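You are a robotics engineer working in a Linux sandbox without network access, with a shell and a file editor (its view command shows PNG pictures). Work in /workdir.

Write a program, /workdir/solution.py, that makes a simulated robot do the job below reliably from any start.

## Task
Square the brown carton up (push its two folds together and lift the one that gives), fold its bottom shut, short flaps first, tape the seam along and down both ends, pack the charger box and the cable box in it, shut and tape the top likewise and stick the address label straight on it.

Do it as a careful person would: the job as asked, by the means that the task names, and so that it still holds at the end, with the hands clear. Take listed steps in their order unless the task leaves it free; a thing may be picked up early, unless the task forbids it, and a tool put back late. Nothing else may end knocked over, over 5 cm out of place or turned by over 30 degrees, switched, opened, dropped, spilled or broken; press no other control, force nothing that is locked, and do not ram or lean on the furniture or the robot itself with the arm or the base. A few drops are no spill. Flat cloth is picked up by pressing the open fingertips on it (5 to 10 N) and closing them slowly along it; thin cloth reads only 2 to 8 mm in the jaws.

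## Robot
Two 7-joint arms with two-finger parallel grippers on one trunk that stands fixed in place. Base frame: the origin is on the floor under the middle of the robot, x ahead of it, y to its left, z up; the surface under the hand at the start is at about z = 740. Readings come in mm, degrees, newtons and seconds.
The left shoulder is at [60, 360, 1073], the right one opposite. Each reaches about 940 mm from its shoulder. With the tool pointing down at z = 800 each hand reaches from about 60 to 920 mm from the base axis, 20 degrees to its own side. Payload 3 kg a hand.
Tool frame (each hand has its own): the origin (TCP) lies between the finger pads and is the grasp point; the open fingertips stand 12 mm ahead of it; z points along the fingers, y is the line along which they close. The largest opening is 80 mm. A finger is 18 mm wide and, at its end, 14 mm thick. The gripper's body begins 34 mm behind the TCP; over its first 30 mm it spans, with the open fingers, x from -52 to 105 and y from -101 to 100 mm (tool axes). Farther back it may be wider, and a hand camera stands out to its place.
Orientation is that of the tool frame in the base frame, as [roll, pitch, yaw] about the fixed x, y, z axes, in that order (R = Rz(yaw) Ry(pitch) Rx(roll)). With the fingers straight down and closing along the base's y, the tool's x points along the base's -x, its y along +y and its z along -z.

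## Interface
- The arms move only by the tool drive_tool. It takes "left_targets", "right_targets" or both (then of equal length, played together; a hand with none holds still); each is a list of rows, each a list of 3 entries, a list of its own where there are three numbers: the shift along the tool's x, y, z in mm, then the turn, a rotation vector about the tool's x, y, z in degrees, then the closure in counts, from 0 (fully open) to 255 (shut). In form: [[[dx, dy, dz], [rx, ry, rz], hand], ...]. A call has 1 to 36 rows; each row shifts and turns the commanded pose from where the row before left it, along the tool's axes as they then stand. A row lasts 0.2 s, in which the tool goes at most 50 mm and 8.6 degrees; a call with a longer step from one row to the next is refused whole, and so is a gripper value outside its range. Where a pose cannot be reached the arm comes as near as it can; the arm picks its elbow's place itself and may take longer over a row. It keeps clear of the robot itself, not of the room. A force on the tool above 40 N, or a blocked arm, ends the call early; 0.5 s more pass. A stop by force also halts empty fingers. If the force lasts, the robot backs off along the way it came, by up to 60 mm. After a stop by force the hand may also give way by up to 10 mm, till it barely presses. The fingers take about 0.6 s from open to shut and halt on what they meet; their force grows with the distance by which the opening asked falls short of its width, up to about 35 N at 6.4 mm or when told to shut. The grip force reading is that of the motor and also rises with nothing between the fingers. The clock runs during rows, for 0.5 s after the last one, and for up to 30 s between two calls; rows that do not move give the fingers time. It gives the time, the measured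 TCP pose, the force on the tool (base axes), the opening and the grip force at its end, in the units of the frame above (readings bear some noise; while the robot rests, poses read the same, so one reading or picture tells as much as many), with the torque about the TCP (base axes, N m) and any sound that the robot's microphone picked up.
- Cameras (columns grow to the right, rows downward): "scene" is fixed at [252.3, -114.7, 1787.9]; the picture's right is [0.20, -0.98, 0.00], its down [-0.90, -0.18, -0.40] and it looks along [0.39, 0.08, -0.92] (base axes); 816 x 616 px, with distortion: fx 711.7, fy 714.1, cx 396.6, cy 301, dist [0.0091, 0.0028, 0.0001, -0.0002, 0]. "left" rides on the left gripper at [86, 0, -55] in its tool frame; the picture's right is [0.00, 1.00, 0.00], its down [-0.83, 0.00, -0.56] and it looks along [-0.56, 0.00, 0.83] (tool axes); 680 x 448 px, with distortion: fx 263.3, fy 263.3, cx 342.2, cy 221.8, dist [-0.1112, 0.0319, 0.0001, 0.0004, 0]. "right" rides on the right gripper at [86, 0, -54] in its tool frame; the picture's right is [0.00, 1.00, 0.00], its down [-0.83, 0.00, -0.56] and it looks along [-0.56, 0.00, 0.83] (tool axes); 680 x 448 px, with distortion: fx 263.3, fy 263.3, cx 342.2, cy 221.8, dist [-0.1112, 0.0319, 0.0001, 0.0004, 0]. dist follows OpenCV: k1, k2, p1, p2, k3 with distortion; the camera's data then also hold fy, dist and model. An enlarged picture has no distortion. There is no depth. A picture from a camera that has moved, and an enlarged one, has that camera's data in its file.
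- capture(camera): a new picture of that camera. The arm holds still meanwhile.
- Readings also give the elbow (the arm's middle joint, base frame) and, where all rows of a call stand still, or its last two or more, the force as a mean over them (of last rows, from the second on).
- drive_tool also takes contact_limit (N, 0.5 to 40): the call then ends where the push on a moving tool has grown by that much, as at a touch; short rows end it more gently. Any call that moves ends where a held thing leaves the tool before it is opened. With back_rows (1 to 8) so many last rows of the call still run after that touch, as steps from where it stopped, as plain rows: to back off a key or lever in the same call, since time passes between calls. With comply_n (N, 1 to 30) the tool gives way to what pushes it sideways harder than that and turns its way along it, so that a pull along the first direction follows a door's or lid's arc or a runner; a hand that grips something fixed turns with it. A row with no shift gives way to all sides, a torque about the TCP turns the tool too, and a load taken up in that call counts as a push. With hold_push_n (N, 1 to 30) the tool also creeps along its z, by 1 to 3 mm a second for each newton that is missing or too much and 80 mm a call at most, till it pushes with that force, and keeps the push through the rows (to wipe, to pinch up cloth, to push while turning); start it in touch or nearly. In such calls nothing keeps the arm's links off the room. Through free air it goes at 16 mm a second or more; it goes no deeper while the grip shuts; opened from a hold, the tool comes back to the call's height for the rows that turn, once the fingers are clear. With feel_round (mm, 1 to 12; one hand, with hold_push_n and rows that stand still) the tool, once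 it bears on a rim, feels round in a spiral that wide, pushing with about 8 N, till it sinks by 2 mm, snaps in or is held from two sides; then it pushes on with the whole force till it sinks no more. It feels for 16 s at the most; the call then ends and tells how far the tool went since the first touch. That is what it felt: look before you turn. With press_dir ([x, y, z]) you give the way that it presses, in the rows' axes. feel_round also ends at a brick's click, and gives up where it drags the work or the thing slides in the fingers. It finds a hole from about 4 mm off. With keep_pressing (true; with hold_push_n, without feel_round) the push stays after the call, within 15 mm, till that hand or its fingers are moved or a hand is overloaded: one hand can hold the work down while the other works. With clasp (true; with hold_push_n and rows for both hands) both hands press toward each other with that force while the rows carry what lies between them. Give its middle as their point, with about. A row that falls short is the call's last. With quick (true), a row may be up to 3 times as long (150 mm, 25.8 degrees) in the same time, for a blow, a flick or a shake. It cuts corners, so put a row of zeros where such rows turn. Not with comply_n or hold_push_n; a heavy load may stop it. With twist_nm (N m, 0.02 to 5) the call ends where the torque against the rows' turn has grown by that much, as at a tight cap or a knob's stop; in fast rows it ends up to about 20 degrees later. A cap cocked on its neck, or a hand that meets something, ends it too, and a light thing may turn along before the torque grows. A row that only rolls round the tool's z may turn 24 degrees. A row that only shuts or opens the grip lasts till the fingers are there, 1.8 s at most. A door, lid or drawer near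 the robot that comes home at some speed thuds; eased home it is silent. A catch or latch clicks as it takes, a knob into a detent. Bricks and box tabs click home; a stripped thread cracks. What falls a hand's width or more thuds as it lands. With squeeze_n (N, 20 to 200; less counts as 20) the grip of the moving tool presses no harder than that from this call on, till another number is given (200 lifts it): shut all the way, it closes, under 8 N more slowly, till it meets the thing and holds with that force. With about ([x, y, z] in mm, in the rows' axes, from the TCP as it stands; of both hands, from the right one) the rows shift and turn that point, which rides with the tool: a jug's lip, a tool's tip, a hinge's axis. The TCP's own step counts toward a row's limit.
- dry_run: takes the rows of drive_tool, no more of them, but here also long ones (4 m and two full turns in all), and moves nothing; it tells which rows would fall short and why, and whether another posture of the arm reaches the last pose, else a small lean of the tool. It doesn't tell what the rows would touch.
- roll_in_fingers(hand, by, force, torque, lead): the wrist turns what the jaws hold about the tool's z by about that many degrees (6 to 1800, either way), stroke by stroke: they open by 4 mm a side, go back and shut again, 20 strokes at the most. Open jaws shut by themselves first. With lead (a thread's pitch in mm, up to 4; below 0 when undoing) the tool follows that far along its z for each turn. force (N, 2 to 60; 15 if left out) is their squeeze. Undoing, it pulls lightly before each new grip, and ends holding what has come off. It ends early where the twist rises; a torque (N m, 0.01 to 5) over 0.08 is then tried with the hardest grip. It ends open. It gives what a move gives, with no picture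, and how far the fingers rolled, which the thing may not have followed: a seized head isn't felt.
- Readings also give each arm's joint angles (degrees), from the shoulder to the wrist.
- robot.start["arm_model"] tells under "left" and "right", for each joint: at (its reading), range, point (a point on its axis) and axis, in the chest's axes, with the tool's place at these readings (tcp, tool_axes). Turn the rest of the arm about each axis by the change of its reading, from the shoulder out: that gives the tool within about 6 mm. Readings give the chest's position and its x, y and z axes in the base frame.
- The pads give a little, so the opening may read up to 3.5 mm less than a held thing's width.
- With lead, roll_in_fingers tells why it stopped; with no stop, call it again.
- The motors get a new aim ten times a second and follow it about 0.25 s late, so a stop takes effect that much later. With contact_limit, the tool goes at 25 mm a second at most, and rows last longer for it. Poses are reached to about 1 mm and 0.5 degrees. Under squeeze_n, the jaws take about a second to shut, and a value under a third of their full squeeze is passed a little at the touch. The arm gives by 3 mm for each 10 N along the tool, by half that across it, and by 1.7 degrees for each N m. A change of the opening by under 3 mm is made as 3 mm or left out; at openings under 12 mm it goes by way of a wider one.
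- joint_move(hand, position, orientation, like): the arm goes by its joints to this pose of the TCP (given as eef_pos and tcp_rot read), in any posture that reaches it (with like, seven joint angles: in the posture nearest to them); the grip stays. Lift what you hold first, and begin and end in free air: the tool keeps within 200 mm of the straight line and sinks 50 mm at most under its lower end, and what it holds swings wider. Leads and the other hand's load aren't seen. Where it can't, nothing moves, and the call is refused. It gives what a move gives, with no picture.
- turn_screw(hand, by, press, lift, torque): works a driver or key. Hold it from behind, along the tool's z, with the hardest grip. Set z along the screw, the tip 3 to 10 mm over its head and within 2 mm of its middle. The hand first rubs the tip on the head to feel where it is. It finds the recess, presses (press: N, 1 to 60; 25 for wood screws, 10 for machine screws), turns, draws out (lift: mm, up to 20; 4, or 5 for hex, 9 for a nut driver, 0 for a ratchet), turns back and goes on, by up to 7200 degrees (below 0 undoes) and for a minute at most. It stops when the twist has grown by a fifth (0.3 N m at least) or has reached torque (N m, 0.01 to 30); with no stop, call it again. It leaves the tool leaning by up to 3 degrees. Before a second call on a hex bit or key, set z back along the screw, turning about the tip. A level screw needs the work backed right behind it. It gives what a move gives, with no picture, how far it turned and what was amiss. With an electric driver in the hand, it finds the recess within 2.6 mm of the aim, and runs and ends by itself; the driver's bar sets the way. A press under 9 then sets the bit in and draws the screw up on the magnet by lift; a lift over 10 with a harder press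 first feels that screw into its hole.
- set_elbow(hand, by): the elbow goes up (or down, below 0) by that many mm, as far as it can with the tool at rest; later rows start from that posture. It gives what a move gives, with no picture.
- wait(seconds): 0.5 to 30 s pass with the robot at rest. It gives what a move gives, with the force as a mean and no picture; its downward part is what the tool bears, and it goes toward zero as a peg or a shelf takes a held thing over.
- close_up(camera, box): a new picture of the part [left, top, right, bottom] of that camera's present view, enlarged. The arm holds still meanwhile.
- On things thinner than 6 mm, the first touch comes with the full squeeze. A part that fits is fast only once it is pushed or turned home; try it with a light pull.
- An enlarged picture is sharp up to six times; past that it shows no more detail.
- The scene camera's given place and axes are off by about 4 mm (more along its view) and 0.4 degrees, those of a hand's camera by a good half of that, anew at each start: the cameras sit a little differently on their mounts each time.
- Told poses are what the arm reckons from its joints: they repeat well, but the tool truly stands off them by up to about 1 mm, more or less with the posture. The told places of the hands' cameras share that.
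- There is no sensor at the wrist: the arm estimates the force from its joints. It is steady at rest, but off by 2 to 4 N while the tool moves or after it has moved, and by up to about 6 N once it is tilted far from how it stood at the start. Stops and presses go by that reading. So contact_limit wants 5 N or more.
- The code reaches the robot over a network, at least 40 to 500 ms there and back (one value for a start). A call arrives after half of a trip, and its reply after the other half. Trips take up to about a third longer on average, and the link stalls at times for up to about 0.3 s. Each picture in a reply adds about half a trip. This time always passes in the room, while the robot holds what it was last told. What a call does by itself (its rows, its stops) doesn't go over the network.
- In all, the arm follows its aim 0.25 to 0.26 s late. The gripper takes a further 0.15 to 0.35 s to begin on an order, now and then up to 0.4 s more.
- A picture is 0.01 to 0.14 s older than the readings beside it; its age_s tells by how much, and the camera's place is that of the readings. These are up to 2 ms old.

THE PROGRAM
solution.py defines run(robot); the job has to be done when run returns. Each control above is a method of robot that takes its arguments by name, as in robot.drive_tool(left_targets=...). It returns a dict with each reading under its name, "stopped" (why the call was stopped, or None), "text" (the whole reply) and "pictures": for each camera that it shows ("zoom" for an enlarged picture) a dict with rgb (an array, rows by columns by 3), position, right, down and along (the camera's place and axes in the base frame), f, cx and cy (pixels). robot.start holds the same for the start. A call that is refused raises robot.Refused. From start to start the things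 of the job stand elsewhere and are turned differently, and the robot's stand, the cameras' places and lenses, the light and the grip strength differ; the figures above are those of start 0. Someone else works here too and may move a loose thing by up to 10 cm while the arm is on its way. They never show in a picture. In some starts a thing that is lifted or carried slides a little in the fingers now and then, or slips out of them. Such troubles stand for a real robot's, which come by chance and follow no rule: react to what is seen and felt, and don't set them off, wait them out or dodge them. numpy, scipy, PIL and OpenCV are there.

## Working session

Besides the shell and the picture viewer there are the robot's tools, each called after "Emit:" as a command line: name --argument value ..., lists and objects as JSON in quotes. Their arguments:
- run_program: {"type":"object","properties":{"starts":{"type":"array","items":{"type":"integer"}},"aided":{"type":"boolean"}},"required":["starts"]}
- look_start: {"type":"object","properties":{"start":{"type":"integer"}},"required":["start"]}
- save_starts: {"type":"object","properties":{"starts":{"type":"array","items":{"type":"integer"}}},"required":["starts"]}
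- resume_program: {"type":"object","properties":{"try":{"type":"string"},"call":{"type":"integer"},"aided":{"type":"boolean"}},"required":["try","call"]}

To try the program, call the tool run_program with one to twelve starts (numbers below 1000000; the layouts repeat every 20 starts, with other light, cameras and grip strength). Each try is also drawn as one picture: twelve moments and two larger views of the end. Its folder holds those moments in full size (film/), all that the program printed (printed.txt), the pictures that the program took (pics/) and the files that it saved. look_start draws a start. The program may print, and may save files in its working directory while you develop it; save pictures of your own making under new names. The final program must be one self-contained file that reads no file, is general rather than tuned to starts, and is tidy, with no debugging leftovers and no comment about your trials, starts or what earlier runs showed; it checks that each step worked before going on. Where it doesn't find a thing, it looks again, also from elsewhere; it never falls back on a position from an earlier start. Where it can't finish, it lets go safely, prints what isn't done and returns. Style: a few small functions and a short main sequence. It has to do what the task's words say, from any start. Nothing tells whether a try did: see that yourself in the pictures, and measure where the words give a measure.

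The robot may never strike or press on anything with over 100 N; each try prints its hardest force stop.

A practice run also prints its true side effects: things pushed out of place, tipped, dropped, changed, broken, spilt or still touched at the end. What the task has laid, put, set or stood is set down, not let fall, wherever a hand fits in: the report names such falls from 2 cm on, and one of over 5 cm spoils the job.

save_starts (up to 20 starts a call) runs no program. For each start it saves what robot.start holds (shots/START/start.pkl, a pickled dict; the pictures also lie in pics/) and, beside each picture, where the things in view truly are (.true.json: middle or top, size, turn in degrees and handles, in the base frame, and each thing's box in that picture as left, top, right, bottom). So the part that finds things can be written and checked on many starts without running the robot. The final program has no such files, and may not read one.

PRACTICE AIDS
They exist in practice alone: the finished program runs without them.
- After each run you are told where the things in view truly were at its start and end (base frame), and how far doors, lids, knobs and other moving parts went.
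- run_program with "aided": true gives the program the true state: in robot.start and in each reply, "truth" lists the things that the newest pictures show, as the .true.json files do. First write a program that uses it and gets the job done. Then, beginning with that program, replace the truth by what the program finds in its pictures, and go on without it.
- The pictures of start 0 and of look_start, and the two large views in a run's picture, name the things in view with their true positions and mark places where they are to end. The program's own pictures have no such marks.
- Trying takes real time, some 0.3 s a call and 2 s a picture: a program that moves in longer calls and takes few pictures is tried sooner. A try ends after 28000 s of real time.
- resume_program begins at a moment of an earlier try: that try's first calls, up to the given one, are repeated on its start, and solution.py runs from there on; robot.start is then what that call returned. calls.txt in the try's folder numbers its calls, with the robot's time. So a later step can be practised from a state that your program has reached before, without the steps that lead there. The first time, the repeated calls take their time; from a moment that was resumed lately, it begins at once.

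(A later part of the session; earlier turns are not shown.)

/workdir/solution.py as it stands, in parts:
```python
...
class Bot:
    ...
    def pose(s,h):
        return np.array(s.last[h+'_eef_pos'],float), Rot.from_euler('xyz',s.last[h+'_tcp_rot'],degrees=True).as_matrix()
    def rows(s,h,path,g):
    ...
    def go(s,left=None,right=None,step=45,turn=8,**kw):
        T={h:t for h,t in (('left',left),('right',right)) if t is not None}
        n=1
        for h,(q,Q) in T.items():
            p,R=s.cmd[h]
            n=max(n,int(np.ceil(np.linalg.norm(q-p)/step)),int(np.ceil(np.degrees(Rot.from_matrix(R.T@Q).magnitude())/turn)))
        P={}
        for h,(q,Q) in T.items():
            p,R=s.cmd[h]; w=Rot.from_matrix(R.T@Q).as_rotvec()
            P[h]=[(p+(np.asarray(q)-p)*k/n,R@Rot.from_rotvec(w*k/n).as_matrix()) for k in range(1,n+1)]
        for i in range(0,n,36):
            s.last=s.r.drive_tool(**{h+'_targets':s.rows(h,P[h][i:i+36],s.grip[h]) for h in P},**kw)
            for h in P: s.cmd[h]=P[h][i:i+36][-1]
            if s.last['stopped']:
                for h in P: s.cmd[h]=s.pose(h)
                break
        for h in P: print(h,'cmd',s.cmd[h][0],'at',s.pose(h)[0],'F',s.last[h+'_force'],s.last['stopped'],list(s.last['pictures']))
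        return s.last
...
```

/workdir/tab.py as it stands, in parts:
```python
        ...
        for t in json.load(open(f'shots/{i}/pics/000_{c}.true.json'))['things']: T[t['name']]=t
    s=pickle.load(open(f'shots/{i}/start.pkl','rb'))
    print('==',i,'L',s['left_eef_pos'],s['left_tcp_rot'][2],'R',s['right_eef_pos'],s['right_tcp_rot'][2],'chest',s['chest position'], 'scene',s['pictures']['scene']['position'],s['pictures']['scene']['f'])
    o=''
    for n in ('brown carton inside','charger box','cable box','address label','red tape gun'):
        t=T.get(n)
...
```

View /workdir/pics/m.png

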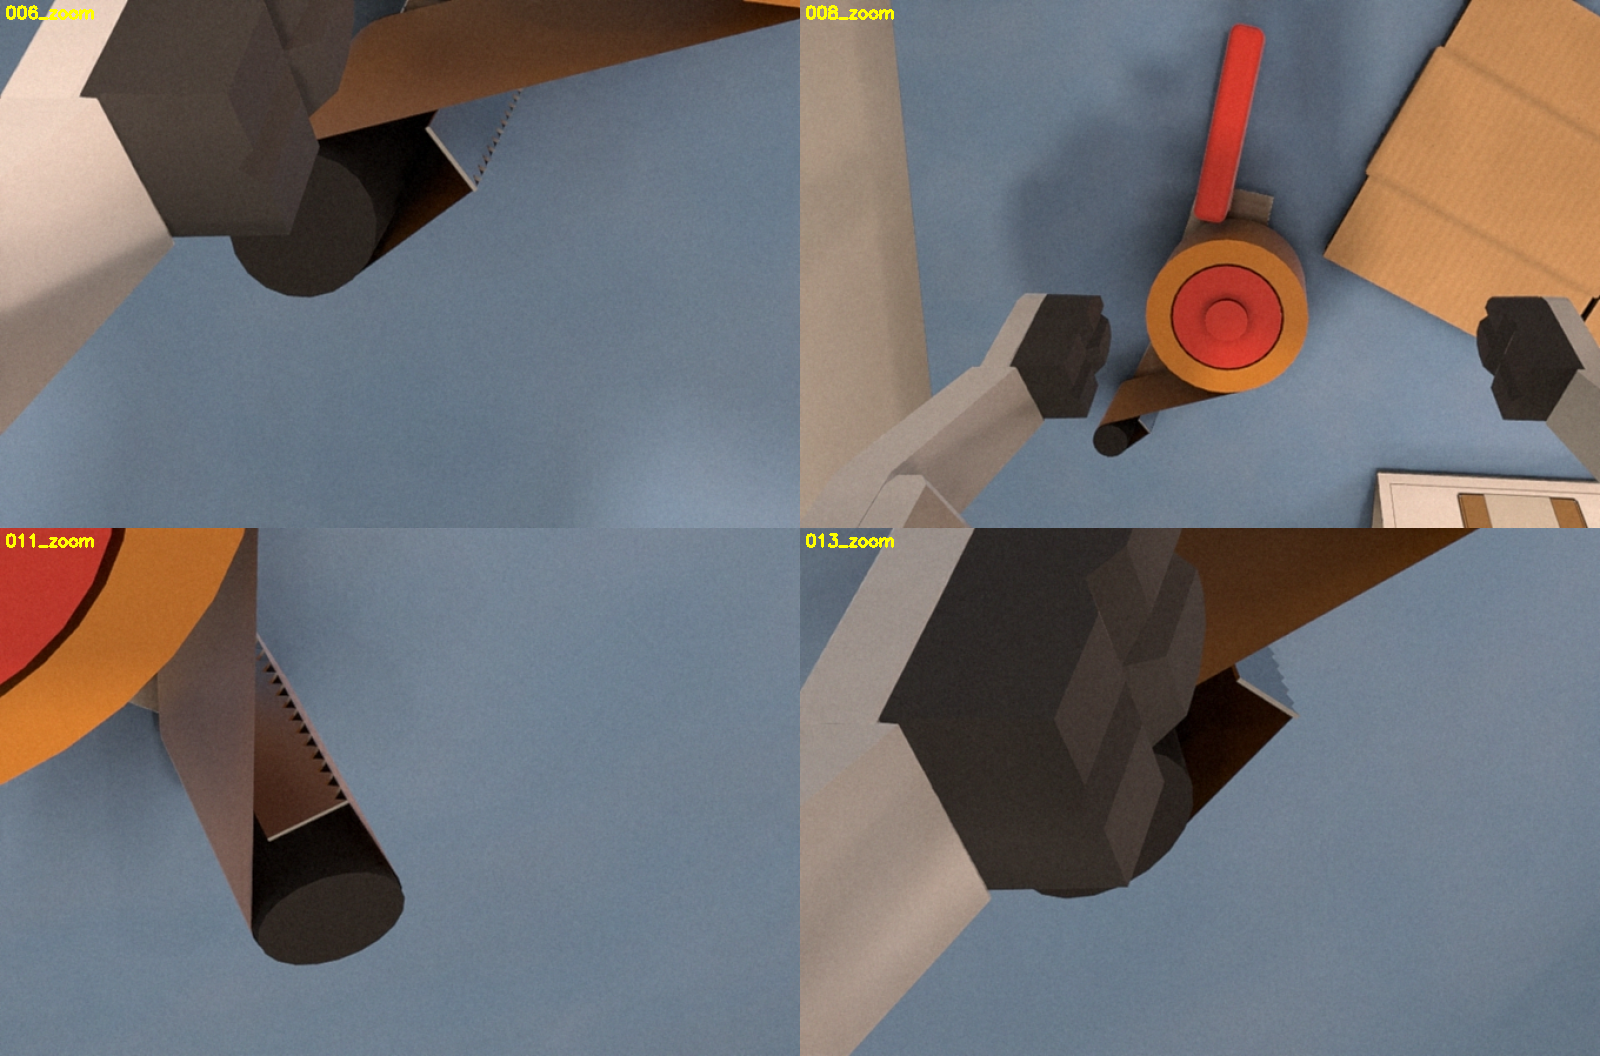

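```bash
cd /workdir; pip list 2>/dev/null | head -40; cat > dev/geo.py <<'E'
import json,numpy as np,cv2
np.set_printoptions(precision=1, suppress=True, linewidth=200)
def load(f):
    c=json.load(open(f[:-4]+'.json')); c={k:(np.array(v,float) if isinstance(v,list) else v) for k,v in c.items()}
    c['rgb']=cv2.imread(f)[:,:,::-1].copy(); return c
def ray(c,u,v):
    K=np.array([[c['f'],0,c['cx']],[0,c.get('fy',c['f']),c['cy']],[0,0,1]])
    x,y=cv2.undistortPoints(np.array([[[u,v]]],float),K,c.get('dist',np.zeros(5)))[0,0]
    d=c['right']*x+c['down']*y+c['along']; return d/np.linalg.norm(d)
def onz(c,u,v,z):
    d=ray(c,u,v); return c['position']+d*(z-c['position'][2])/d[2]
def tri(obs):
    A=np.zeros((3,3));b=np.zeros(3)
    for c,u,v in obs:
        d=ray(c,u,v);M=np.eye(3)-np.outer(d,d);A+=M;b+=M@c['position']
    p=np.linalg.solve(A,b)
    return p,[round(float(np.linalg.norm(np.cross(p-c['position'],ray(c,u,v)))),1) for c,u,v in obs]
E
python3 - <<'E'
import sys; sys.path.insert(0,'dev')
from geo import *
d='runs/005_start15/pics/'
c6,c8,c11,c13=[load(d+f'{n:03d}_zoom.png') for n in (6,8,11,13)]
k=c6['rgb'].shape[1]/800; print(c6['rgb'].shape)
a=np.radians(-12); R=np.array([[np.cos(a),np.sin(a),0],[-np.sin(a),np.cos(a),0],[0,0,1]])
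G=lambda p:R@(p-np.array([672,-565,740]))
P=lambda c,u,v:(c,(u%800)*k,(v%528)*k)
for n,o in dict(roller=[P(c6,303,224),P(c8,1110,440),P(c11,331,918)],blade=[P(c6,475,189),P(c11,348,801),P(c13,1298,715)],bladeroot=[P(c6,428,128),P(c11,268,840),P(c13,1238,679)]).items():
    p,e=tri(o); print(n,G(p),e)
for n,(u,v,z) in dict(rollc=(1226,317,793),rollL=(1146,317,793),rollR=(1308,317,793),rollF=(1226,392,793),hubL=(1172,317,793),hubR=(1282,317,793),hrearL=(1231,25,790),hrearR=(1264,28,790),hfL=(1198,218,790),hfR=(1226,221,790),plate=(1273,196,742),plate2=(1238,189,742),rollerL=(1093,440,794),rollerR=(1127,440,794),tape0=(1105,422,794)).items():
    print(n,G(onz(c8,(u%800)*k,v*k,z)))
E
```

```text
(449, 680, 3)
roller [140.5 -50.5  61.2] [0.6, 0.8, 0.5]
blade [131.1 -25.7  58.8] [1.1, 0.8, 0.8]
bladeroot [122.6 -35.4  58.8] [1.4, 0.8, 0.9]
rollc [40.  9. 53.]
rollL [ 51.2 -43.6  53. ]
rollR [28.5 62.9 53. ]
rollF [94.  19.6 53. ]
hubL [ 47.6 -26.5  53. ]
hubR [32.1 45.8 53. ]
hrearL [-148.6  -25.1   50. ]
hrearR [-151.1   -4.7   50. ]
hfL [-22.7 -22.4  50. ]
hfR [-24.5  -4.   50. ]
plate [-35.6  24.2   2. ]
plate2 [-35.3  -2.7   2. ]
rollerL [148.6 -64.2  54. ]
rollerR [143.7 -41.   54. ]
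tape0 [133.2 -58.2  54. ]
```

```bash
cd /workdir; cat >> dev/geo.py <<'E'
def proj(c,P):
    P=np.asarray(P,float); q=(P-c['position'])@np.column_stack([c['right'],c['down'],c['along']])
    x,y=q[...,0]/q[...,2],q[...,1]/q[...,2]; r2=x*x+y*y; k=c.get('dist',np.zeros(5))
    s=1+k[0]*r2+k[1]*r2*r2
    return np.stack([c['f']*(x*s+2*k[2]*x*y+k[3]*(r2+2*x*x))+c['cx'],c.get('fy',c['f'])*(y*s+k[2]*(r2+2*y*y)+2*k[3]*x*y)+c['cy']],-1),q[...,2]
def top(c,z=740,x=(200,1150),y=(-850,600),res=3):
    xs=np.arange(x[1],x[0],-res); ys=np.arange(y[1],y[0],-res)
    P=np.stack(list(np.meshgrid(xs,ys,indexing='ij'))+[np.full((len(xs),len(ys)),z)],-1)
    uv,d=proj(c,P); uv[d<=0]=-10
    return cv2.remap(c['rgb'],uv[...,0].astype('f4'),uv[...,1].astype('f4'),cv2.INTER_LINEAR)
E
python3 - <<'E'
import sys,pickle; sys.path.insert(0,'dev')
from geo import *
ims=[]
for i in range(20):
    s=pickle.load(open(f'shots/{i}/start.pkl','rb'))
    im=top(s['pictures']['scene'])
    for h in ('right','left'):
        t=top(s['pictures'][h]); m=im.sum(2)==0; im[m]=t[m]
    im=im[:,:,::-1].copy()
    for x in (400,600,800,1000): cv2.line(im,(0,(1150-x)//3),(500,(1150-x)//3),(0,255,255),1)
    for y in (-600,-300,0,300): cv2.line(im,((600-y)//3,0),((600-y)//3,400),(0,255,255),1)
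    cv2.putText(im,str(i),(5,30),0,1,(0,0,255),2); ims.append(im)
cv2.imwrite('pics/m.png',np.vstack([np.hstack(ims[r*4:r*4+4]) for r in range(5)]))
E
```

```text
(no output)
```

View /workdir/pics/m.png

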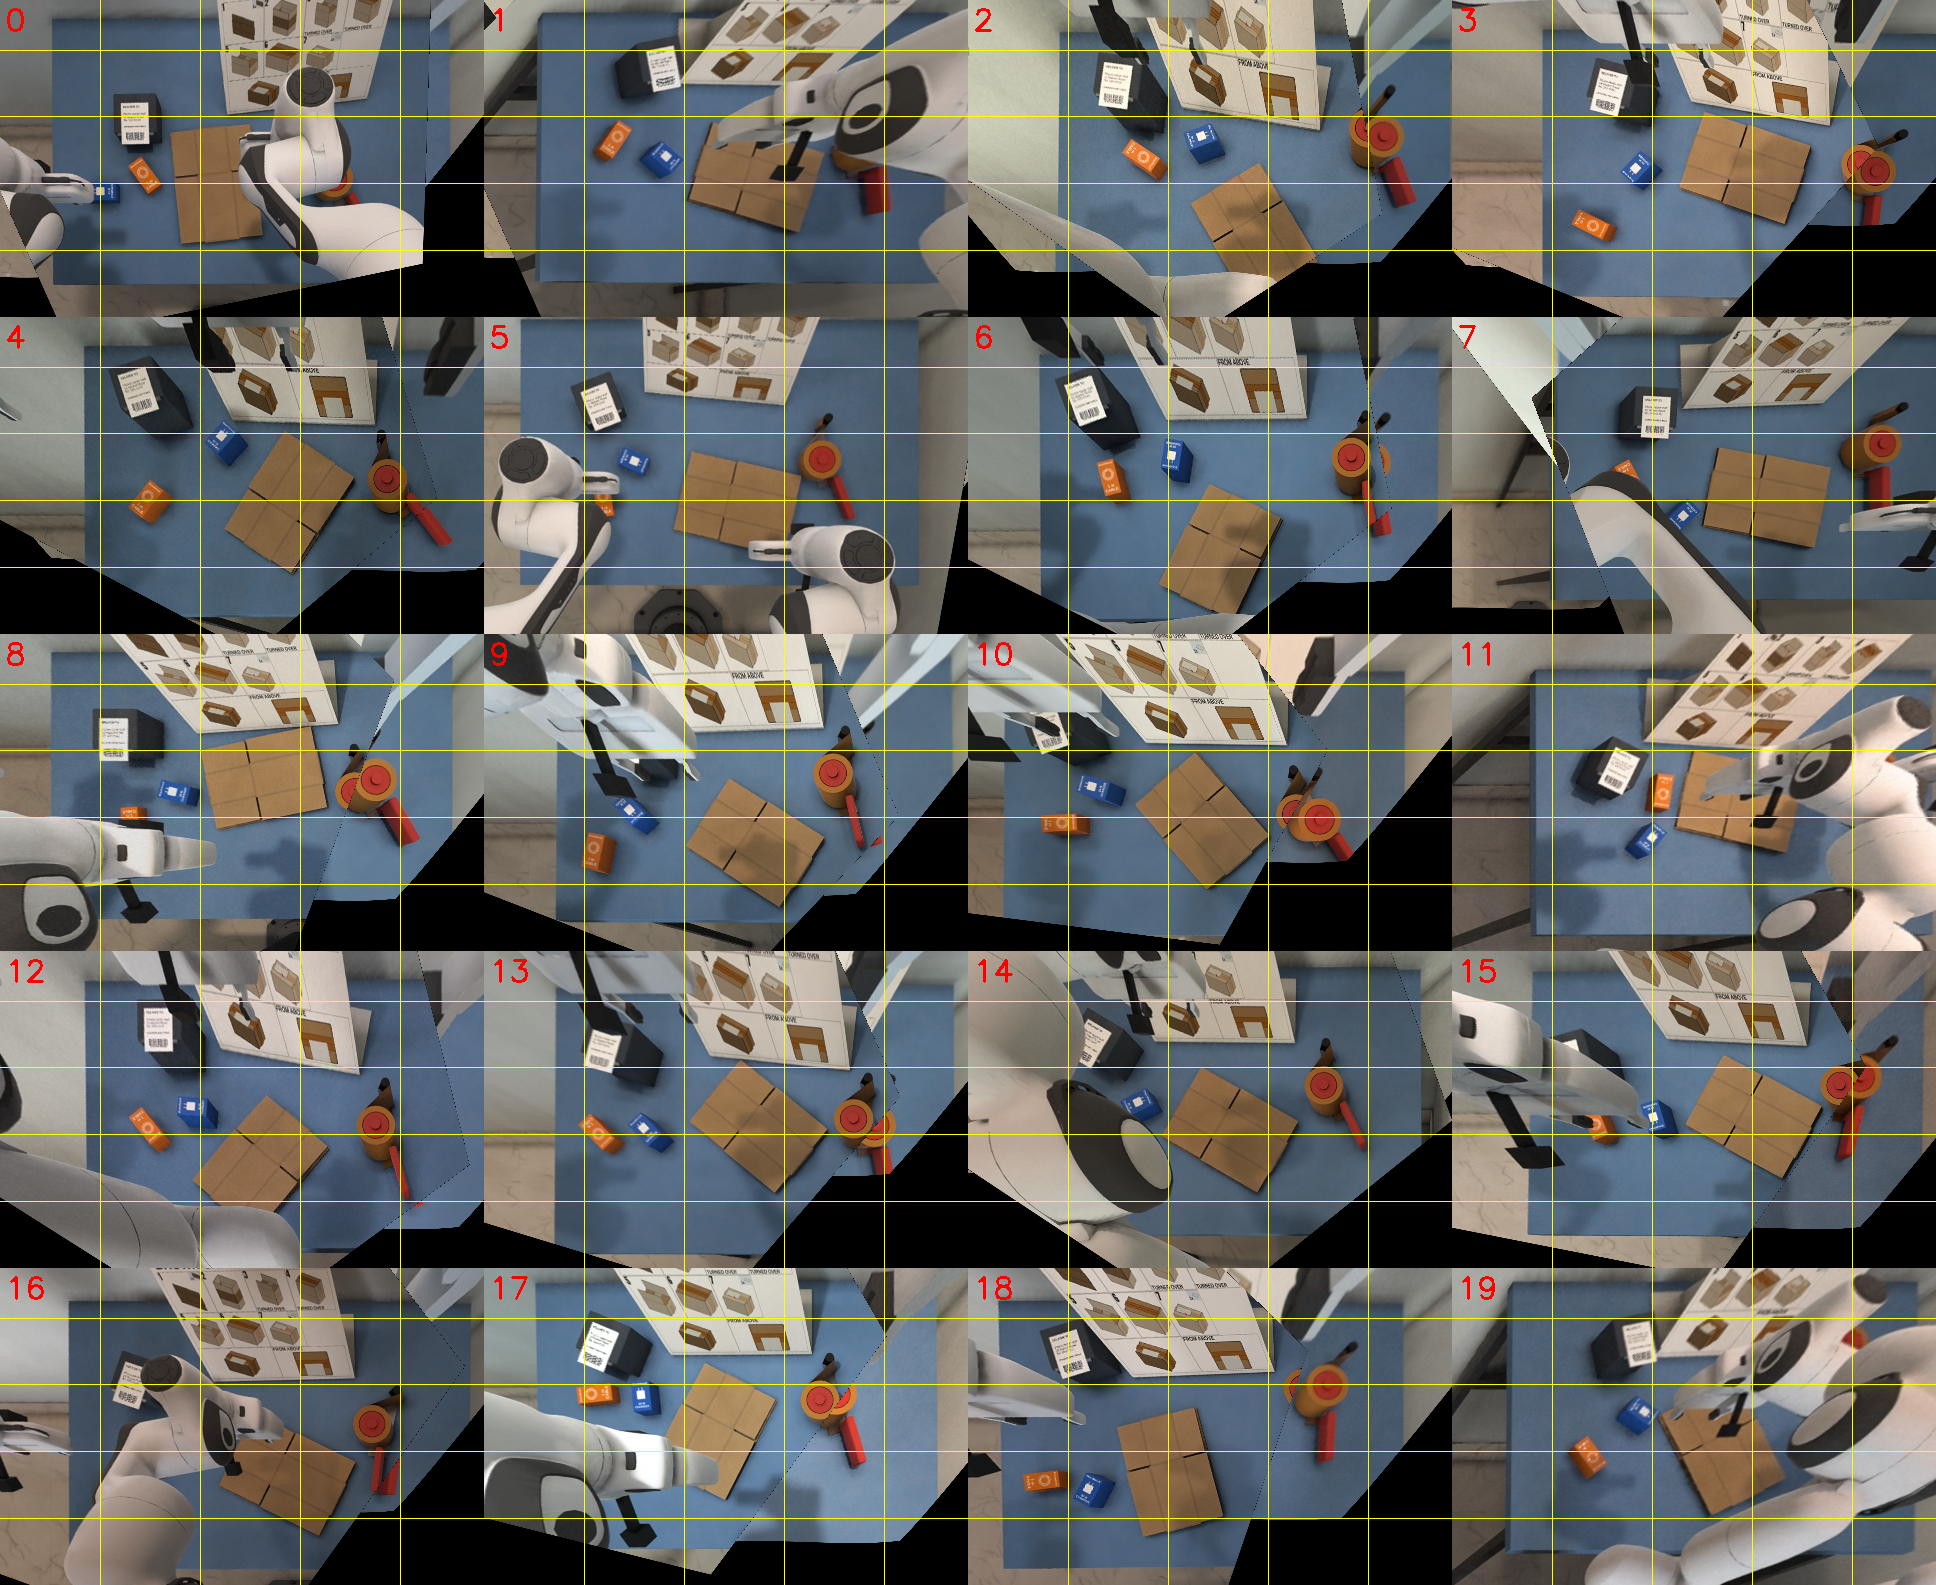

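```bash
cd /workdir; cat > dev/lib.py <<'E'
import numpy as np, cv2, json, pickle
from scipy.spatial.transform import Rotation as Rot
np.set_printoptions(precision=1, suppress=True, linewidth=200)
X,Y,Z=np.eye(3)
TABLE=740.
def V(*a): return np.array(a,float)
def unit(v):
    v=np.asarray(v,float); return v/np.linalg.norm(v)
def rot(axis,deg): return Rot.from_rotvec(unit(axis)*np.radians(deg)).as_matrix()
def frame(z,y):
    z=unit(z); y=unit(np.asarray(y,float)-z*np.dot(y,z)); return np.column_stack([np.cross(y,z),y,z])
def framex(z,x): return frame(z,np.cross(z,x))
def sind(a): return np.sin(np.radians(a))
def cosd(a): return np.cos(np.radians(a))
def ang(A,B): return np.degrees(Rot.from_matrix(A.T@B).magnitude())
DOWN=frame(-Z,Y)
H=('left','right')
def counts(mm): return int(round(np.clip(255*(1-mm/80),0,255)))
class Bot:
    def __init__(s,robot):
        s.r=robot; s.last=robot.start; s.grip={}; s.cmd={}; s.quiet=False
        for h in H:
            s.cmd[h]=s.pose(h); s.grip[h]=255 if s.last[h+'_grip_force']>8 or s.last[h+'_opening']<1.5 else counts(s.last[h+'_opening'])
    def pose(s,h):
        return np.array(s.last[h+'_eef_pos'],float), Rot.from_euler('xyz',s.last[h+'_tcp_rot'],degrees=True).as_matrix()
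    def sync(s,*hs):
        for h in hs or H: s.cmd[h]=s.pose(h)
    def F(s,h): return np.array(s.last[h+'_force'])
    def rows(s,h,path):
        p,R=s.cmd[h]; out=[]
        for q,Q,g in path:
            out.append([[float(v) for v in R.T@(q-p)],[float(v) for v in Rot.from_matrix(R.T@Q).as_rotvec(degrees=True)],int(g)]); p,R=q,Q
        return out
    def go(s,left=None,right=None,step=40,turn=8,gl=None,gr=None,rest=0,tag='',**kw):
        """left/right: a pose or a list of poses (equal length)"""
        T={h:(t if isinstance(t,list) else [t]) for h,t in (('left',left),('right',right)) if t is not None}
        for h,g in (('left',gl),('right',gr)):
            if g is not None:
                s.grip[h]=counts(g); T.setdefault(h,[s.cmd[h]]*max([len(t) for t in T.values()]+[1]))
        m=max(len(t) for t in T.values())
        T={h:t+[t[-1]]*(m-len(t)) for h,t in T.items()}
        P={h:[] for h in T}; at=dict(s.cmd)
        for j in range(m):
            n=1
            for h in T:
                (p,R),(q,Q)=at[h],T[h][j]
                n=max(n,int(np.ceil(np.linalg.norm(q-p)/step-1e-6)),int(np.ceil(ang(R,Q)/turn-1e-6)))
            for h in T:
                (p,R),(q,Q)=at[h],T[h][j]; w=Rot.from_matrix(R.T@Q).as_rotvec()
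                P[h]+=[(p+(np.asarray(q)-p)*k/n,R@Rot.from_rotvec(w*k/n).as_matrix(),s.grip[h]) for k in range(1,n+1)]; at[h]=T[h][j]
        for h in P: P[h]+=[P[h][-1]]*rest
        n=len(P[h])
        for i in range(0,n,36):
            s.last=s.r.drive_tool(**{h+'_targets':s.rows(h,P[h][i:i+36]) for h in P},**kw)
            for h in P: s.cmd[h]=P[h][i:i+36][-1][:2]
            extra=[l for l in s.last['text'].split('\n') if not l.startswith(('left_','right_','clock','chest','left joints','right joints'))]
            if extra: print('   !!',' | '.join(extra)[:400])
            if s.last['stopped'] or any('short' in l for l in extra):
                s.sync(*P); break
        if not s.quiet: s.show(tag,P)
        return s.last
    def show(s,tag='',hs=H):
        print(f"{tag} t{s.last['clock']}",*[f"{h[0].upper()} {s.pose(h)[0]} e{s.pose(h)[0]-s.cmd[h][0]}/{ang(s.pose(h)[1],s.cmd[h][1]):.1f} F{s.F(h)} o{s.last[h+'_opening']}" for h in hs])
    def jm(s,h,pose,like=None):
        kw={} if like is None else dict(like=[float(v) for v in like])
        s.last=s.r.joint_move(hand=h,position=[float(v) for v in pose[0]],orientation=[float(v) for v in Rot.from_matrix(pose[1]).as_euler('xyz',degrees=True)],**kw); s.sync(h)
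        print('jm',h,s.pose(h)[0],s.q(h))
    def q(s,h): return np.array(s.last[h+'_joint angles'])
    def wait(s,t): s.last=s.r.wait(seconds=t); return s.last
    def cap(s,c='scene'):
        s.shot=s.r.capture(camera=c); return s.shot['pictures'][c]
    def truth(s,r=None): return {t['name'].replace('brown carton ',''):t for t in (r or s.last).get('truth',[])}
    def state(s,tag='',r=None):
        T=s.truth(r); o=tag
        if 'brown carton' in T: t=T['brown carton']; o+=f" C{[int(v) for v in t['centre']]} y{t['yaw']:.0f} t{t['tilt']}"
        o+=' W'+','.join(f"{T[n+' wall']['now']:.0f}" if n+' wall' in T else '?' for n in ('right','back','left'))
        for e in ('bottom','top'):
            o+=f' {e[0].upper()}[lrfb]'+','.join(f"{T[f'{n} {e} flap']['now']:.0f}" if f'{n} {e} flap' in T else '?' for n in ('left','right','front','back'))
        print(o); return T
def cam_pose(eye,target,up):
    al=unit(np.asarray(target,float)-eye); 
    rt=unit(np.cross(al,up)); dn=np.cross(al,rt)
    C=np.column_stack([rt,dn,al]); Ct=np.column_stack([[0,1,0],unit([-0.83,0,-0.56]),unit([-0.56,0,0.83])])
    R=C@Ct.T
    return np.asarray(eye,float)-R@np.array([86,0,-55]),R
E
cat > dev/kin.py <<'E'
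import numpy as np,pickle
from scipy.spatial.transform import Rotation as Rot
M=pickle.load(open('/workdir/shots/0/start.pkl','rb'))['arm_model']
CH=np.array([0,0,1073.])
def fk(h,q):
    m=M[h]; R=np.eye(3); t=np.zeros(3); P=[];A=[]
    for j in range(7):
        a=np.array(m['axis'][j]); a/=np.linalg.norm(a); p=np.array(m['point'][j]); P.append(R@p+t+CH); A.append(R@a)
        Q=Rot.from_rotvec(a*np.radians(q[j]-m['at'][j])).as_matrix(); t=t+R@(p-Q@p); R=R@Q
    return R@np.array(m['tcp'])+t+CH,R@np.array(m['tool_axes']).T,np.array(P),np.array(A)
def ik(h,p,R,q0,it=100,mid=0.0):
    q=np.array(q0,float); rg=np.array(M[h]['range']); c=rg.mean(1); w=(rg[:,1]-rg[:,0])/2
    for k in range(it):
        x,Q,P,A=fk(h,q); e=np.r_[(p-x)/300,Rot.from_matrix(R@Q.T).as_rotvec()]
        J=np.vstack([np.cross(A,x-P).T/300,A.T]); Ji=J.T@np.linalg.inv(J@J.T+1e-3*np.eye(6))
        d=Ji@e
        if mid and k<it-10: d+=(np.eye(7)-Ji@J)@(-mid*((q-c)/w)**5)
        d=np.degrees(d); d*=min(1,10/max(1e-9,abs(d).max())); q=np.clip(q+d,rg[:,0],rg[:,1])
        if not mid and np.linalg.norm(e)<1e-4: break
    x,Q,P,A=fk(h,q)
    return q,np.linalg.norm(p-x)+300*Rot.from_matrix(R@Q.T).magnitude(),np.minimum(q-rg[:,0],rg[:,1]-q).min(),P
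def sols(h,p,R,n=30,seed=0):
    rng=np.random.default_rng(seed); rg=np.array(M[h]['range']); out=[]
    for k in range(n):
        q0=M[h]['at'] if k==0 else np.array(M[h]['at'])+rng.normal(size=7)*[30,20,30,20,70,40,70]
        q,e,m,P=ik(h,p,R,np.clip(q0,rg[:,0],rg[:,1]),80,0.3)
        if e<1 and not any(abs(q-o[0]).max()<25 for o in out): out.append((q,m,P[3],P[4]))
    return sorted(out,key=lambda o:-o[1])
E
cat > dev/e1.py <<'E'
def run(robot):
    b=Bot(robot)
    T=b.state('start')
    rw=T['right wall']; B=V(*rw['pivot']); ax=unit(rw['axis']); B[2]=TABLE
    u=np.cross(ax,Z); u=u if u@(V(*rw['centre'])-B)>0 else -u   # from A to C
    print(B,u,ax)
    A=B-u*200; C=B+u*140
    w=np.cross(Z,u)   # toward +x for u=-y
    def tool(tip,z,y,off=V(0,0,12)):
        R=frame(z,y); return tip-R@off,R
    tl=45; tr=15
    zl=-Z*cosd(tl)+u*sind(tl); zr=-Z*cosd(tr)-u*sind(tr)
    Rl=framex(zl,-u); Rr=framex(zr,u)
    L=lambda d,z:(A-u*d+Z*z-Rl@V(0,0,12),Rl)
    Rp=lambda P:(P-Rr@V(-9,0,12),Rr)
    b.go(left=L(25,120),right=Rp(C+u*15+Z*120),gl=50,gr=50)
    print(b.q('left'),b.q('right'))
    b.go(left=L(25,20),right=Rp(C+u*15+Z*15),step=20)
    b.go(right=Rp(C+u*15+Z*-10),contact_limit=6,step=4,tag='touch')
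    b.go(right=b.cmd['right'],rest=2,tag='zero')
    b.go(right=(b.cmd['right'][0]-Z*4,Rr),rest=2,tag='press')
    b.go(right=b.cmd['right'],rest=2,tag='zero')
    b.go(right=b.cmd['right'],rest=2,tag='zero')
    b.go(right=Rp(C+u*15+Z*15),rest=2,tag='up')
    b.go(left=L(25,-10),contact_limit=6,step=4,tag='touch')
    b.cap(); b.state('',b.shot)
E
cat dev/lib.py dev/e1.py > solution.py
```

```text
(no output)
```

Emit:
run_program --starts '[7]' --aided true

```text
start 7: the program crashed; ended at 0 s after 0 calls; force stops 0; side effects: none; picture: runs/006_start7/film.png
truly, at the start (base frame, mm): brown carton middle [620.0, -263.0, 742.0], turned -101.0 degrees; charger box middle [544.0, -63.0, 758.0], turned 44.0 degrees; brown carton inside top [576.0, -255.0, 813.0], turned -101.0 degrees; cable box middle [656.0, 88.0, 753.0], turned 119.0 degrees; address label middle [804.0, 49.0, 815.0], turned -93.0 degrees; brown carton back bottom flap middle [508.0, -383.0, 751.0], turned to 0.0 degrees (shut 90.0, open 0.0); brown carton front bottom flap middle [535.0, -246.0, 742.0], turned to 0.0 degrees (shut 90.0, open 0.0); brown carton left bottom flap middle [545.0, -218.0, 748.0], turned to 0.0 degrees (shut 90.0, open 0.0); brown carton back wall middle [592.0, -400.0, 751.0], turned to 178.0 degrees (shut 90.0, open 0.0); brown carton left wall middle [626.0, -234.0, 748.0], turned to 2.0 degrees (shut 90.0, open 0.0); brown carton back top flap middle [677.0, -417.0, 751.0], turned to 0.0 degrees (shut 90.0, open 0.0); brown carton front top flap middle [705.0, -280.0, 742.0], turned to 0.0 degrees (shut 90.0, open 0.0); brown carton left top flap middle [707.0, -250.0, 748.0], turned to 0.0 degrees (shut 90.0, open 0.0)
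truly, at the end (base frame, mm): brown carton middle [620.0, -263.0, 742.0], turned -101.0 degrees; charger box middle [544.0, -63.0, 758.0], turned 44.0 degrees; brown carton inside top [576.0, -255.0, 813.0], turned -101.0 degrees; cable box middle [656.0, 88.0, 753.0], turned 119.0 degrees; address label middle [804.0, 49.0, 815.0], turned -93.0 degrees; brown carton back bottom flap middle [508.0, -383.0, 751.0], turned to 0.0 degrees (shut 90.0, open 0.0); brown carton front bottom flap middle [535.0, -246.0, 742.0], turned to 0.0 degrees (shut 90.0, open 0.0); brown carton left bottom flap middle [545.0, -218.0, 748.0], turned to 0.0 degrees (shut 90.0, open 0.0); brown carton back wall middle [592.0, -400.0, 751.0], turned to 178.0 degrees (shut 90.0, open 0.0); brown carton left wall middle [626.0, -234.0, 748.0], turned to 2.0 degrees (shut 90.0, open 0.0); brown carton back top flap middle [677.0, -417.0, 751.0], turned to 0.0 degrees (shut 90.0, open 0.0); brown carton front top flap middle [705.0, -280.0, 742.0], turned to 0.0 degrees (shut 90.0, open 0.0); brown carton left top flap middle [707.0, -250.0, 748.0], turned to 0.0 degrees (shut 90.0, open 0.0)
truly, parts that move: brown carton back bottom flap turns from 90 (shut) to 0 (open) degrees: 0 at the start, 0 to 0 on the way, 0 at the end; brown carton front bottom flap turns from 90 (shut) to 0 (open) degrees: 0 at the start, 0 to 0 on the way, 0 at the end; brown carton left bottom flap turns from 90 (shut) to 0 (open) degrees: 0 at the start, 0 to 0 on the way, 0 at the end; brown carton back wall turns from 90 (shut) to 0 (open) degrees: 178 at the start, 178 to 178 on the way, 178 at the end; brown carton left wall turns from 90 (shut) to 0 (open) degrees: 2 at the start, 2 to 2 on the way,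 2 at the end; brown carton back top flap turns from 90 (shut) to 0 (open) degrees: 0 at the start, 0 to 0 on the way, 0 at the end; brown carton front top flap turns from 90 (shut) to 0 (open) degrees: 0 at the start, 0 to 0 on the way, 0 at the end; brown carton left top flap turns from 90 (shut) to 0 (open) degrees: 0 at the start, 0 to 0 on the way, 0 at the end
start C[620, -263, 742] y-101 t0 W?,178,2 B[lrfb]0,?,0,0 T[lrfb]0,?,0,0
Traceback (most recent call last):
  File "solution.py", line 89, in run
    rw=T['right wall']; B=V(*rw['pivot']); ax=unit(rw['axis']); B[2]=TABLE
       ~^^^^^^^^^^^^^^
KeyError: 'right wall'
```

```bash
cd /workdir; cat > dev/e1.py <<'E'
def run(robot):
    b=Bot(robot)
    T=b.state('start')
    t=T['inside']; u=V(cosd(t['yaw']),sind(t['yaw']),0); w=np.cross(Z,u)
    M=V(*t['top'][:2],TABLE)+45*w; A=M-100*u; B=M+100*u; C=B+140*u
    print(M,u,T.get('right wall'))
    tl=45; tr=15
    zl=-Z*cosd(tl)+u*sind(tl); zr=-Z*cosd(tr)-u*sind(tr)
    Rl=framex(zl,-u); Rr=framex(zr,u)
    L=lambda d,z:(A-u*d+Z*z-Rl@V(0,0,12),Rl)
    Rp=lambda P:(P-Rr@V(-9,0,12),Rr)
    b.go(left=L(25,120),right=Rp(C+u*15+Z*120),gl=50,gr=50)
    print(b.q('left'),b.q('right'))
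    b.go(left=L(25,20),right=Rp(C+u*15+Z*15),step=20)
    b.go(right=Rp(C+u*15+Z*-10),contact_limit=6,step=4,tag='touch')
    b.go(right=b.cmd['right'],rest=2,tag='zero')
    b.go(right=(b.cmd['right'][0]-Z*4,Rr),rest=2,tag='press')
    b.go(right=b.cmd['right'],rest=2,tag='zero')
    b.go(right=b.cmd['right'],rest=2,tag='zero')
    b.go(right=Rp(C+u*15+Z*15),rest=2,tag='up')
    b.go(left=L(25,-10),contact_limit=6,step=4,tag='touch')
    b.cap(); b.state('',b.shot)
E
cat dev/lib.py dev/e1.py > solution.py
```

```text
(no output)
```

Emit:
run_program --starts '[9]' --aided true

```text
start 9: the program ran to its end; ended at 16 s after 10 calls; force stops 1, the hardest at 57 N; side effects: pc label is still touched; picture: runs/007_start9/film.png
truly, at the start (base frame, mm): brown carton middle [564.0, -154.0, 742.0], turned -123.0 degrees; charger box middle [603.0, 125.0, 758.0], turned 133.0 degrees; brown carton inside top [527.0, -130.0, 813.0], turned -123.0 degrees; cable box middle [490.0, 240.0, 753.0], turned -102.0 degrees; address label middle [748.0, 83.0, 815.0], turned -93.0 degrees; brown carton back wall middle [489.0, -271.0, 751.0], turned to 178.0 degrees (shut 90.0, open 0.0); brown carton back bottom flap middle [416.0, -225.0, 751.0], turned to 0.0 degrees (shut 90.0, open 0.0); brown carton right wall middle [473.0, -297.0, 744.0], turned to 2.0 degrees (shut 90.0, open 0.0); brown carton left wall middle [581.0, -128.0, 748.0], turned to 2.0 degrees (shut 90.0, open 0.0); brown carton right bottom flap middle [403.0, -252.0, 744.0], turned to -0.0 degrees (shut 90.0, open 0.0); brown carton front bottom flap middle [492.0, -107.0, 742.0], turned to 0.0 degrees (shut 90.0, open 0.0); brown carton back top flap middle [562.0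, -318.0, 751.0], turned to 0.0 degrees (shut 90.0, open 0.0); brown carton left bottom flap middle [511.0, -84.0, 748.0], turned to 0.0 degrees (shut 90.0, open 0.0); brown carton right top flap middle [542.0, -341.0, 744.0], turned to -0.0 degrees (shut 90.0, open 0.0); brown carton front top flap middle [637.0, -200.0, 742.0], turned to 0.0 degrees (shut 90.0, open 0.0); brown carton left top flap middle [650.0, -173.0, 748.0], turned to 0.0 degrees (shut 90.0, open 0.0)
truly, at the end (base frame, mm): brown carton middle [564.0, -154.0, 742.0], turned -123.0 degrees; charger box middle [603.0, 125.0, 758.0], turned 133.0 degrees; cable box middle [490.0, 240.0, 753.0], turned -102.0 degrees; address label middle [748.0, 83.0, 815.0], turned -93.0 degrees; brown carton right wall middle [473.0, -297.0, 744.0], turned to 2.0 degrees (shut 90.0, open 0.0); brown carton back wall middle [489.0, -271.0, 751.0], turned to 178.0 degrees (shut 90.0, open 0.0); brown carton right bottom flap middle [403.0, -252.0, 744.0], turned to -0.0 degrees (shut 90.0, open 0.0); brown carton right top flap middle [542.0, -341.0, 744.0], turned to -0.0 degrees (shut 90.0, open 0.0); brown carton left wall middle [581.0, -128.0, 748.0], turned to 2.0 degrees (shut 90.0, open 0.0); brown carton left top flap middle [650.0, -173.0, 748.0], turned to 0.0 degrees (shut 90.0, open 0.0); brown carton back bottom flap middle [416.0, -225.0, 751.0], turned to 0.0 degrees (shut 90.0, open 0.0); brown carton back top flap middle [562.0, -318.0, 751.0], turned to 0.0 degrees (shut 90.0, open 0.0); brown carton left bottom flap middle [511.0, -84.0, 748.0], turned to 0.0 degrees (shut 90.0, open 0.0); brown carton front top flap middle [637.0, -200.0, 742.0], turned to 0.0 degrees (shut 90.0, open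 0.0); brown carton front bottom flap middle [492.0, -107.0, 742.0], turned to 0.0 degrees (shut 90.0, open 0.0); label feeder middle [774.0, 82.0, 777.0], turned -93.0 degrees
truly, parts that move: brown carton back wall turns from 90 (shut) to 0 (open) degrees: 178 at the start, 178 to 178 on the way, 178 at the end; brown carton back bottom flap turns from 90 (shut) to 0 (open) degrees: 0 at the start, 0 to 0 on the way, 0 at the end; brown carton right wall turns from 90 (shut) to 0 (open) degrees: 2 at the start, 2 to 2 on the way, 2 at the end; brown carton left wall turns from 90 (shut) to 0 (open) degrees: 2 at the start, 2 to 2 on the way, 2 at the end; brown carton right bottom flap turns from 90 (shut) to 0 (open) degrees: -0 at the start, -0 to -0 on the way, -0 at the end; brown carton front bottom flap turns from 90 (shut) to 0 (open) degrees: 0 at the start, 0 to 0 on the way, 0 at the end; brown carton back top flap turns from 90 (shut) to 0 (open) degrees: 0 at the start, 0 to 0 on the way, 0 at the end; brown carton left bottom flap turns from 90 (shut) to 0 (open) degrees: 0 at the start, 0 to 0 on the way, 0 at the end
start C[564, -154, 742] y-123 t0 W2,178,2 B[lrfb]0,-0,0,0 T[lrfb]0,-0,0,0
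[ 564.7 -154.5  740. ] [-0.5 -0.8  0. ] {'name': 'brown carton right wall', 'centre': [473.0, -297.0, 744.0], 'moves': 'turns', 'axis': [-0.84, 0.54, 0.0], 'pivot': [511.0, -238.0, 743.0], 'now': 2.0, 'shut_open': [90.0, 0.0]}
 t3.8 L [637.4 -42.4 869.2] e[-0.   0.2  0.7]/0.3 F[-0.3  2.4  1.5] o49.9 R [ 418.7 -378.2  869.4] e[-0.7  0.1  0.1]/0.1 F[ 0.3 -1.4 -0.4] o49.9
[  -1.5   53.2   36.    84.4   19.2   58.  -110.9] [ 26.2  -8.7 -29.7 166.1  32.1  16.6 -91. ]
   !! stops so far: 1, the hardest at 57 N | stopped in row 5 (left hand): the force on the tool passed its limit at 57 N (the readings are from after the stop); the commanded pose is now the measured one
 t5.3 L [642.3 -45.1 834.4] e[0. 0. 0.]/0.0 F[-1.2  1.7 -0.5] o49.9 R [ 421.3 -377.4  814.7] e[0. 0. 0.]/0.0 F[ 1.2 -0.5  0.4] o49.9
   !! stops so far: 1, the hardest at 57 N | stopped in row 18 (right hand): the force on the tool changed by as much as was asked; the commanded pose now lies on the row's line, as far along as the tool got
touch t9.4 R [ 417.8 -378.   753.8] e[0. 0. 0.]/0.0 F[-1.5 -1.   1.2] o49.9
   !! stops so far: 1, the hardest at 57 N
zero t10.5 R [ 417.7 -378.   753.8] e[-0.1  0.   0. ]/0.0 F[-1.4 -1.   1.2] o49.9
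   !! stops so far: 1, the hardest at 57 N
press t11.7 R [ 417.8 -378.1  753.7] e[ 0.  -0.1  3.9]/0.0 F[-2.1 -0.5 13.6] o50.2
   !! stops so far: 1, the hardest at 57 N
zero t12.8 R [ 417.8 -378.1  753.7] e[ 0.  -0.1  3.9]/0.0 F[-2.2 -0.6 13.6] o50.2
   !! stops so far: 1, the hardest at 57 N
zero t14.0 R [ 417.8 -378.1  753.7] e[ 0.  -0.1  3.9]/0.0 F[-2.1 -0.6 13.7] o50.2
   !! stops so far: 1, the hardest at 57 N
up t15.2 R [ 418.7 -378.3  764. ] e[-0.7 -0.  -0.3]/0.0 F[-1.1 -0.8  0.6] o49.9
   !! stops so far: 1, the hardest at 57 N | stopped in row 3 (left hand): the force on the tool changed by as much as was asked; the commanded pose now lies on the row's line, as far along as the tool got
touch t16.3 L [639.9 -46.7 834.4] e[0. 0. 0.]/0.0 F[-3.6  0.9  4.2] o49.9
 C[564, -154, 742] y-123 t0 W?,178,2 B[lrfb]0,-0,0,0 T[lrfb]0,?,0,0
```

View /workdir/runs/007_start9/pics/011_scene.png

```text
The path /workdir/runs/007_start9/pics/011_scene.png does not exist. Please provide a valid path.
```

```bash
cd /workdir; ls runs/007_start9/pics runs/007_start9/film
```

```text
runs/007_start9/film:
00_0s.png
01_0s.png
02_5s.png
03_5s.png
04_11s.png
05_11s.png
06_16s.png
07_16s.png
08_16s.png
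09_16s.png
10_16s.png
11_16s.png

runs/007_start9/pics:
000_left.json
000_left.png
000_right.json
000_right.png
000_scene.json
000_scene.png
013_scene.json
013_scene.png
```

View /workdir/runs/007_start9/pics/013_scene.png

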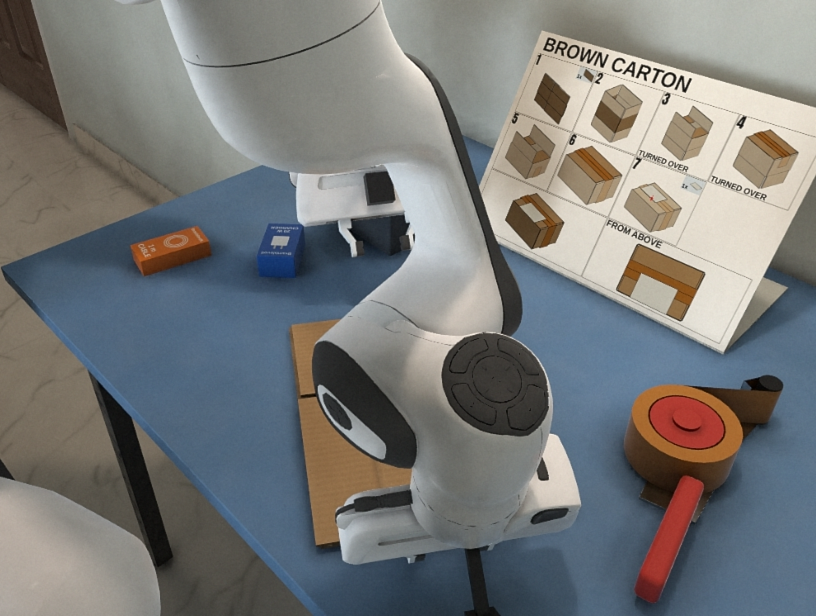

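```bash
cd /workdir; python3 - <<'E'
s=open('dev/lib.py').read()
s=s.replace("'left joints','right joints'))]","'left joints','right joints','stops so far'))]")
open('dev/lib.py','w').write(s)
E
cat > dev/e1.py <<'E'
def run(robot):
    b=Bot(robot)
    T=b.state('start')
    t=T['inside']; u=V(cosd(t['yaw']),sind(t['yaw']),0); w=np.cross(Z,u)
    M=V(*t['top'][:2],TABLE)+45*w; A=M-100*u; B=M+100*u; C=B+140*u
    tl=15; tr=0
    zl=-Z*cosd(tl)+u*sind(tl); zr=-Z*cosd(tr)-u*sind(tr)
    Rl=framex(zl,-u); Rr=framex(zr,u)
    L=lambda d,z:(A-u*d+Z*z-Rl@V(-9,0,12),Rl)
    Rp=lambda P:(P-Rr@V(-9,0,12),Rr)
    b.go(left=L(10,120),right=Rp(C+u*10+Z*120),gl=50,gr=50)
    b.go(left=L(10,6),right=Rp(C+u*10+Z*2),step=20,rest=1)
    b.go(left=L(-3,6),step=3,contact_limit=6,tag='l')
    b.go(right=Rp(C-u*8+Z*2),contact_limit=8,step=3,tag='touch',rest=2)
    b.cap(); b.state('',b.shot)
    P0=b.cmd['right'][0]+Rr@V(-9,0,12)
    print('contact',(P0-C)@u)
    B0=P0-140*u
    arc=lambda a:Rp(B0+139*(u*cosd(a)+Z*sind(a)))
    a0=0
    for a1 in (10,30,50,70,85):
        b.go(right=[arc(a) for a in np.arange(a0+2.5,a1+.1,2.5)],rest=2,tag=f'a{a1}'); a0=a1
        b.show('',['left'])
        b.cap(); b.state('',b.shot)
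    b.go(right=(b.cmd['right'][0]+u*40+Z*20,Rr),step=5,rest=2)
    b.cap(); b.state('free',b.shot)
    b.go(right=(b.cmd['right'][0]+u*40+Z*100,Rr),step=20,rest=2)
    b.wait(10)
    b.cap(); b.state('later',b.shot)
E
cat dev/lib.py dev/e1.py > solution.py
```

```text
(no output)
```

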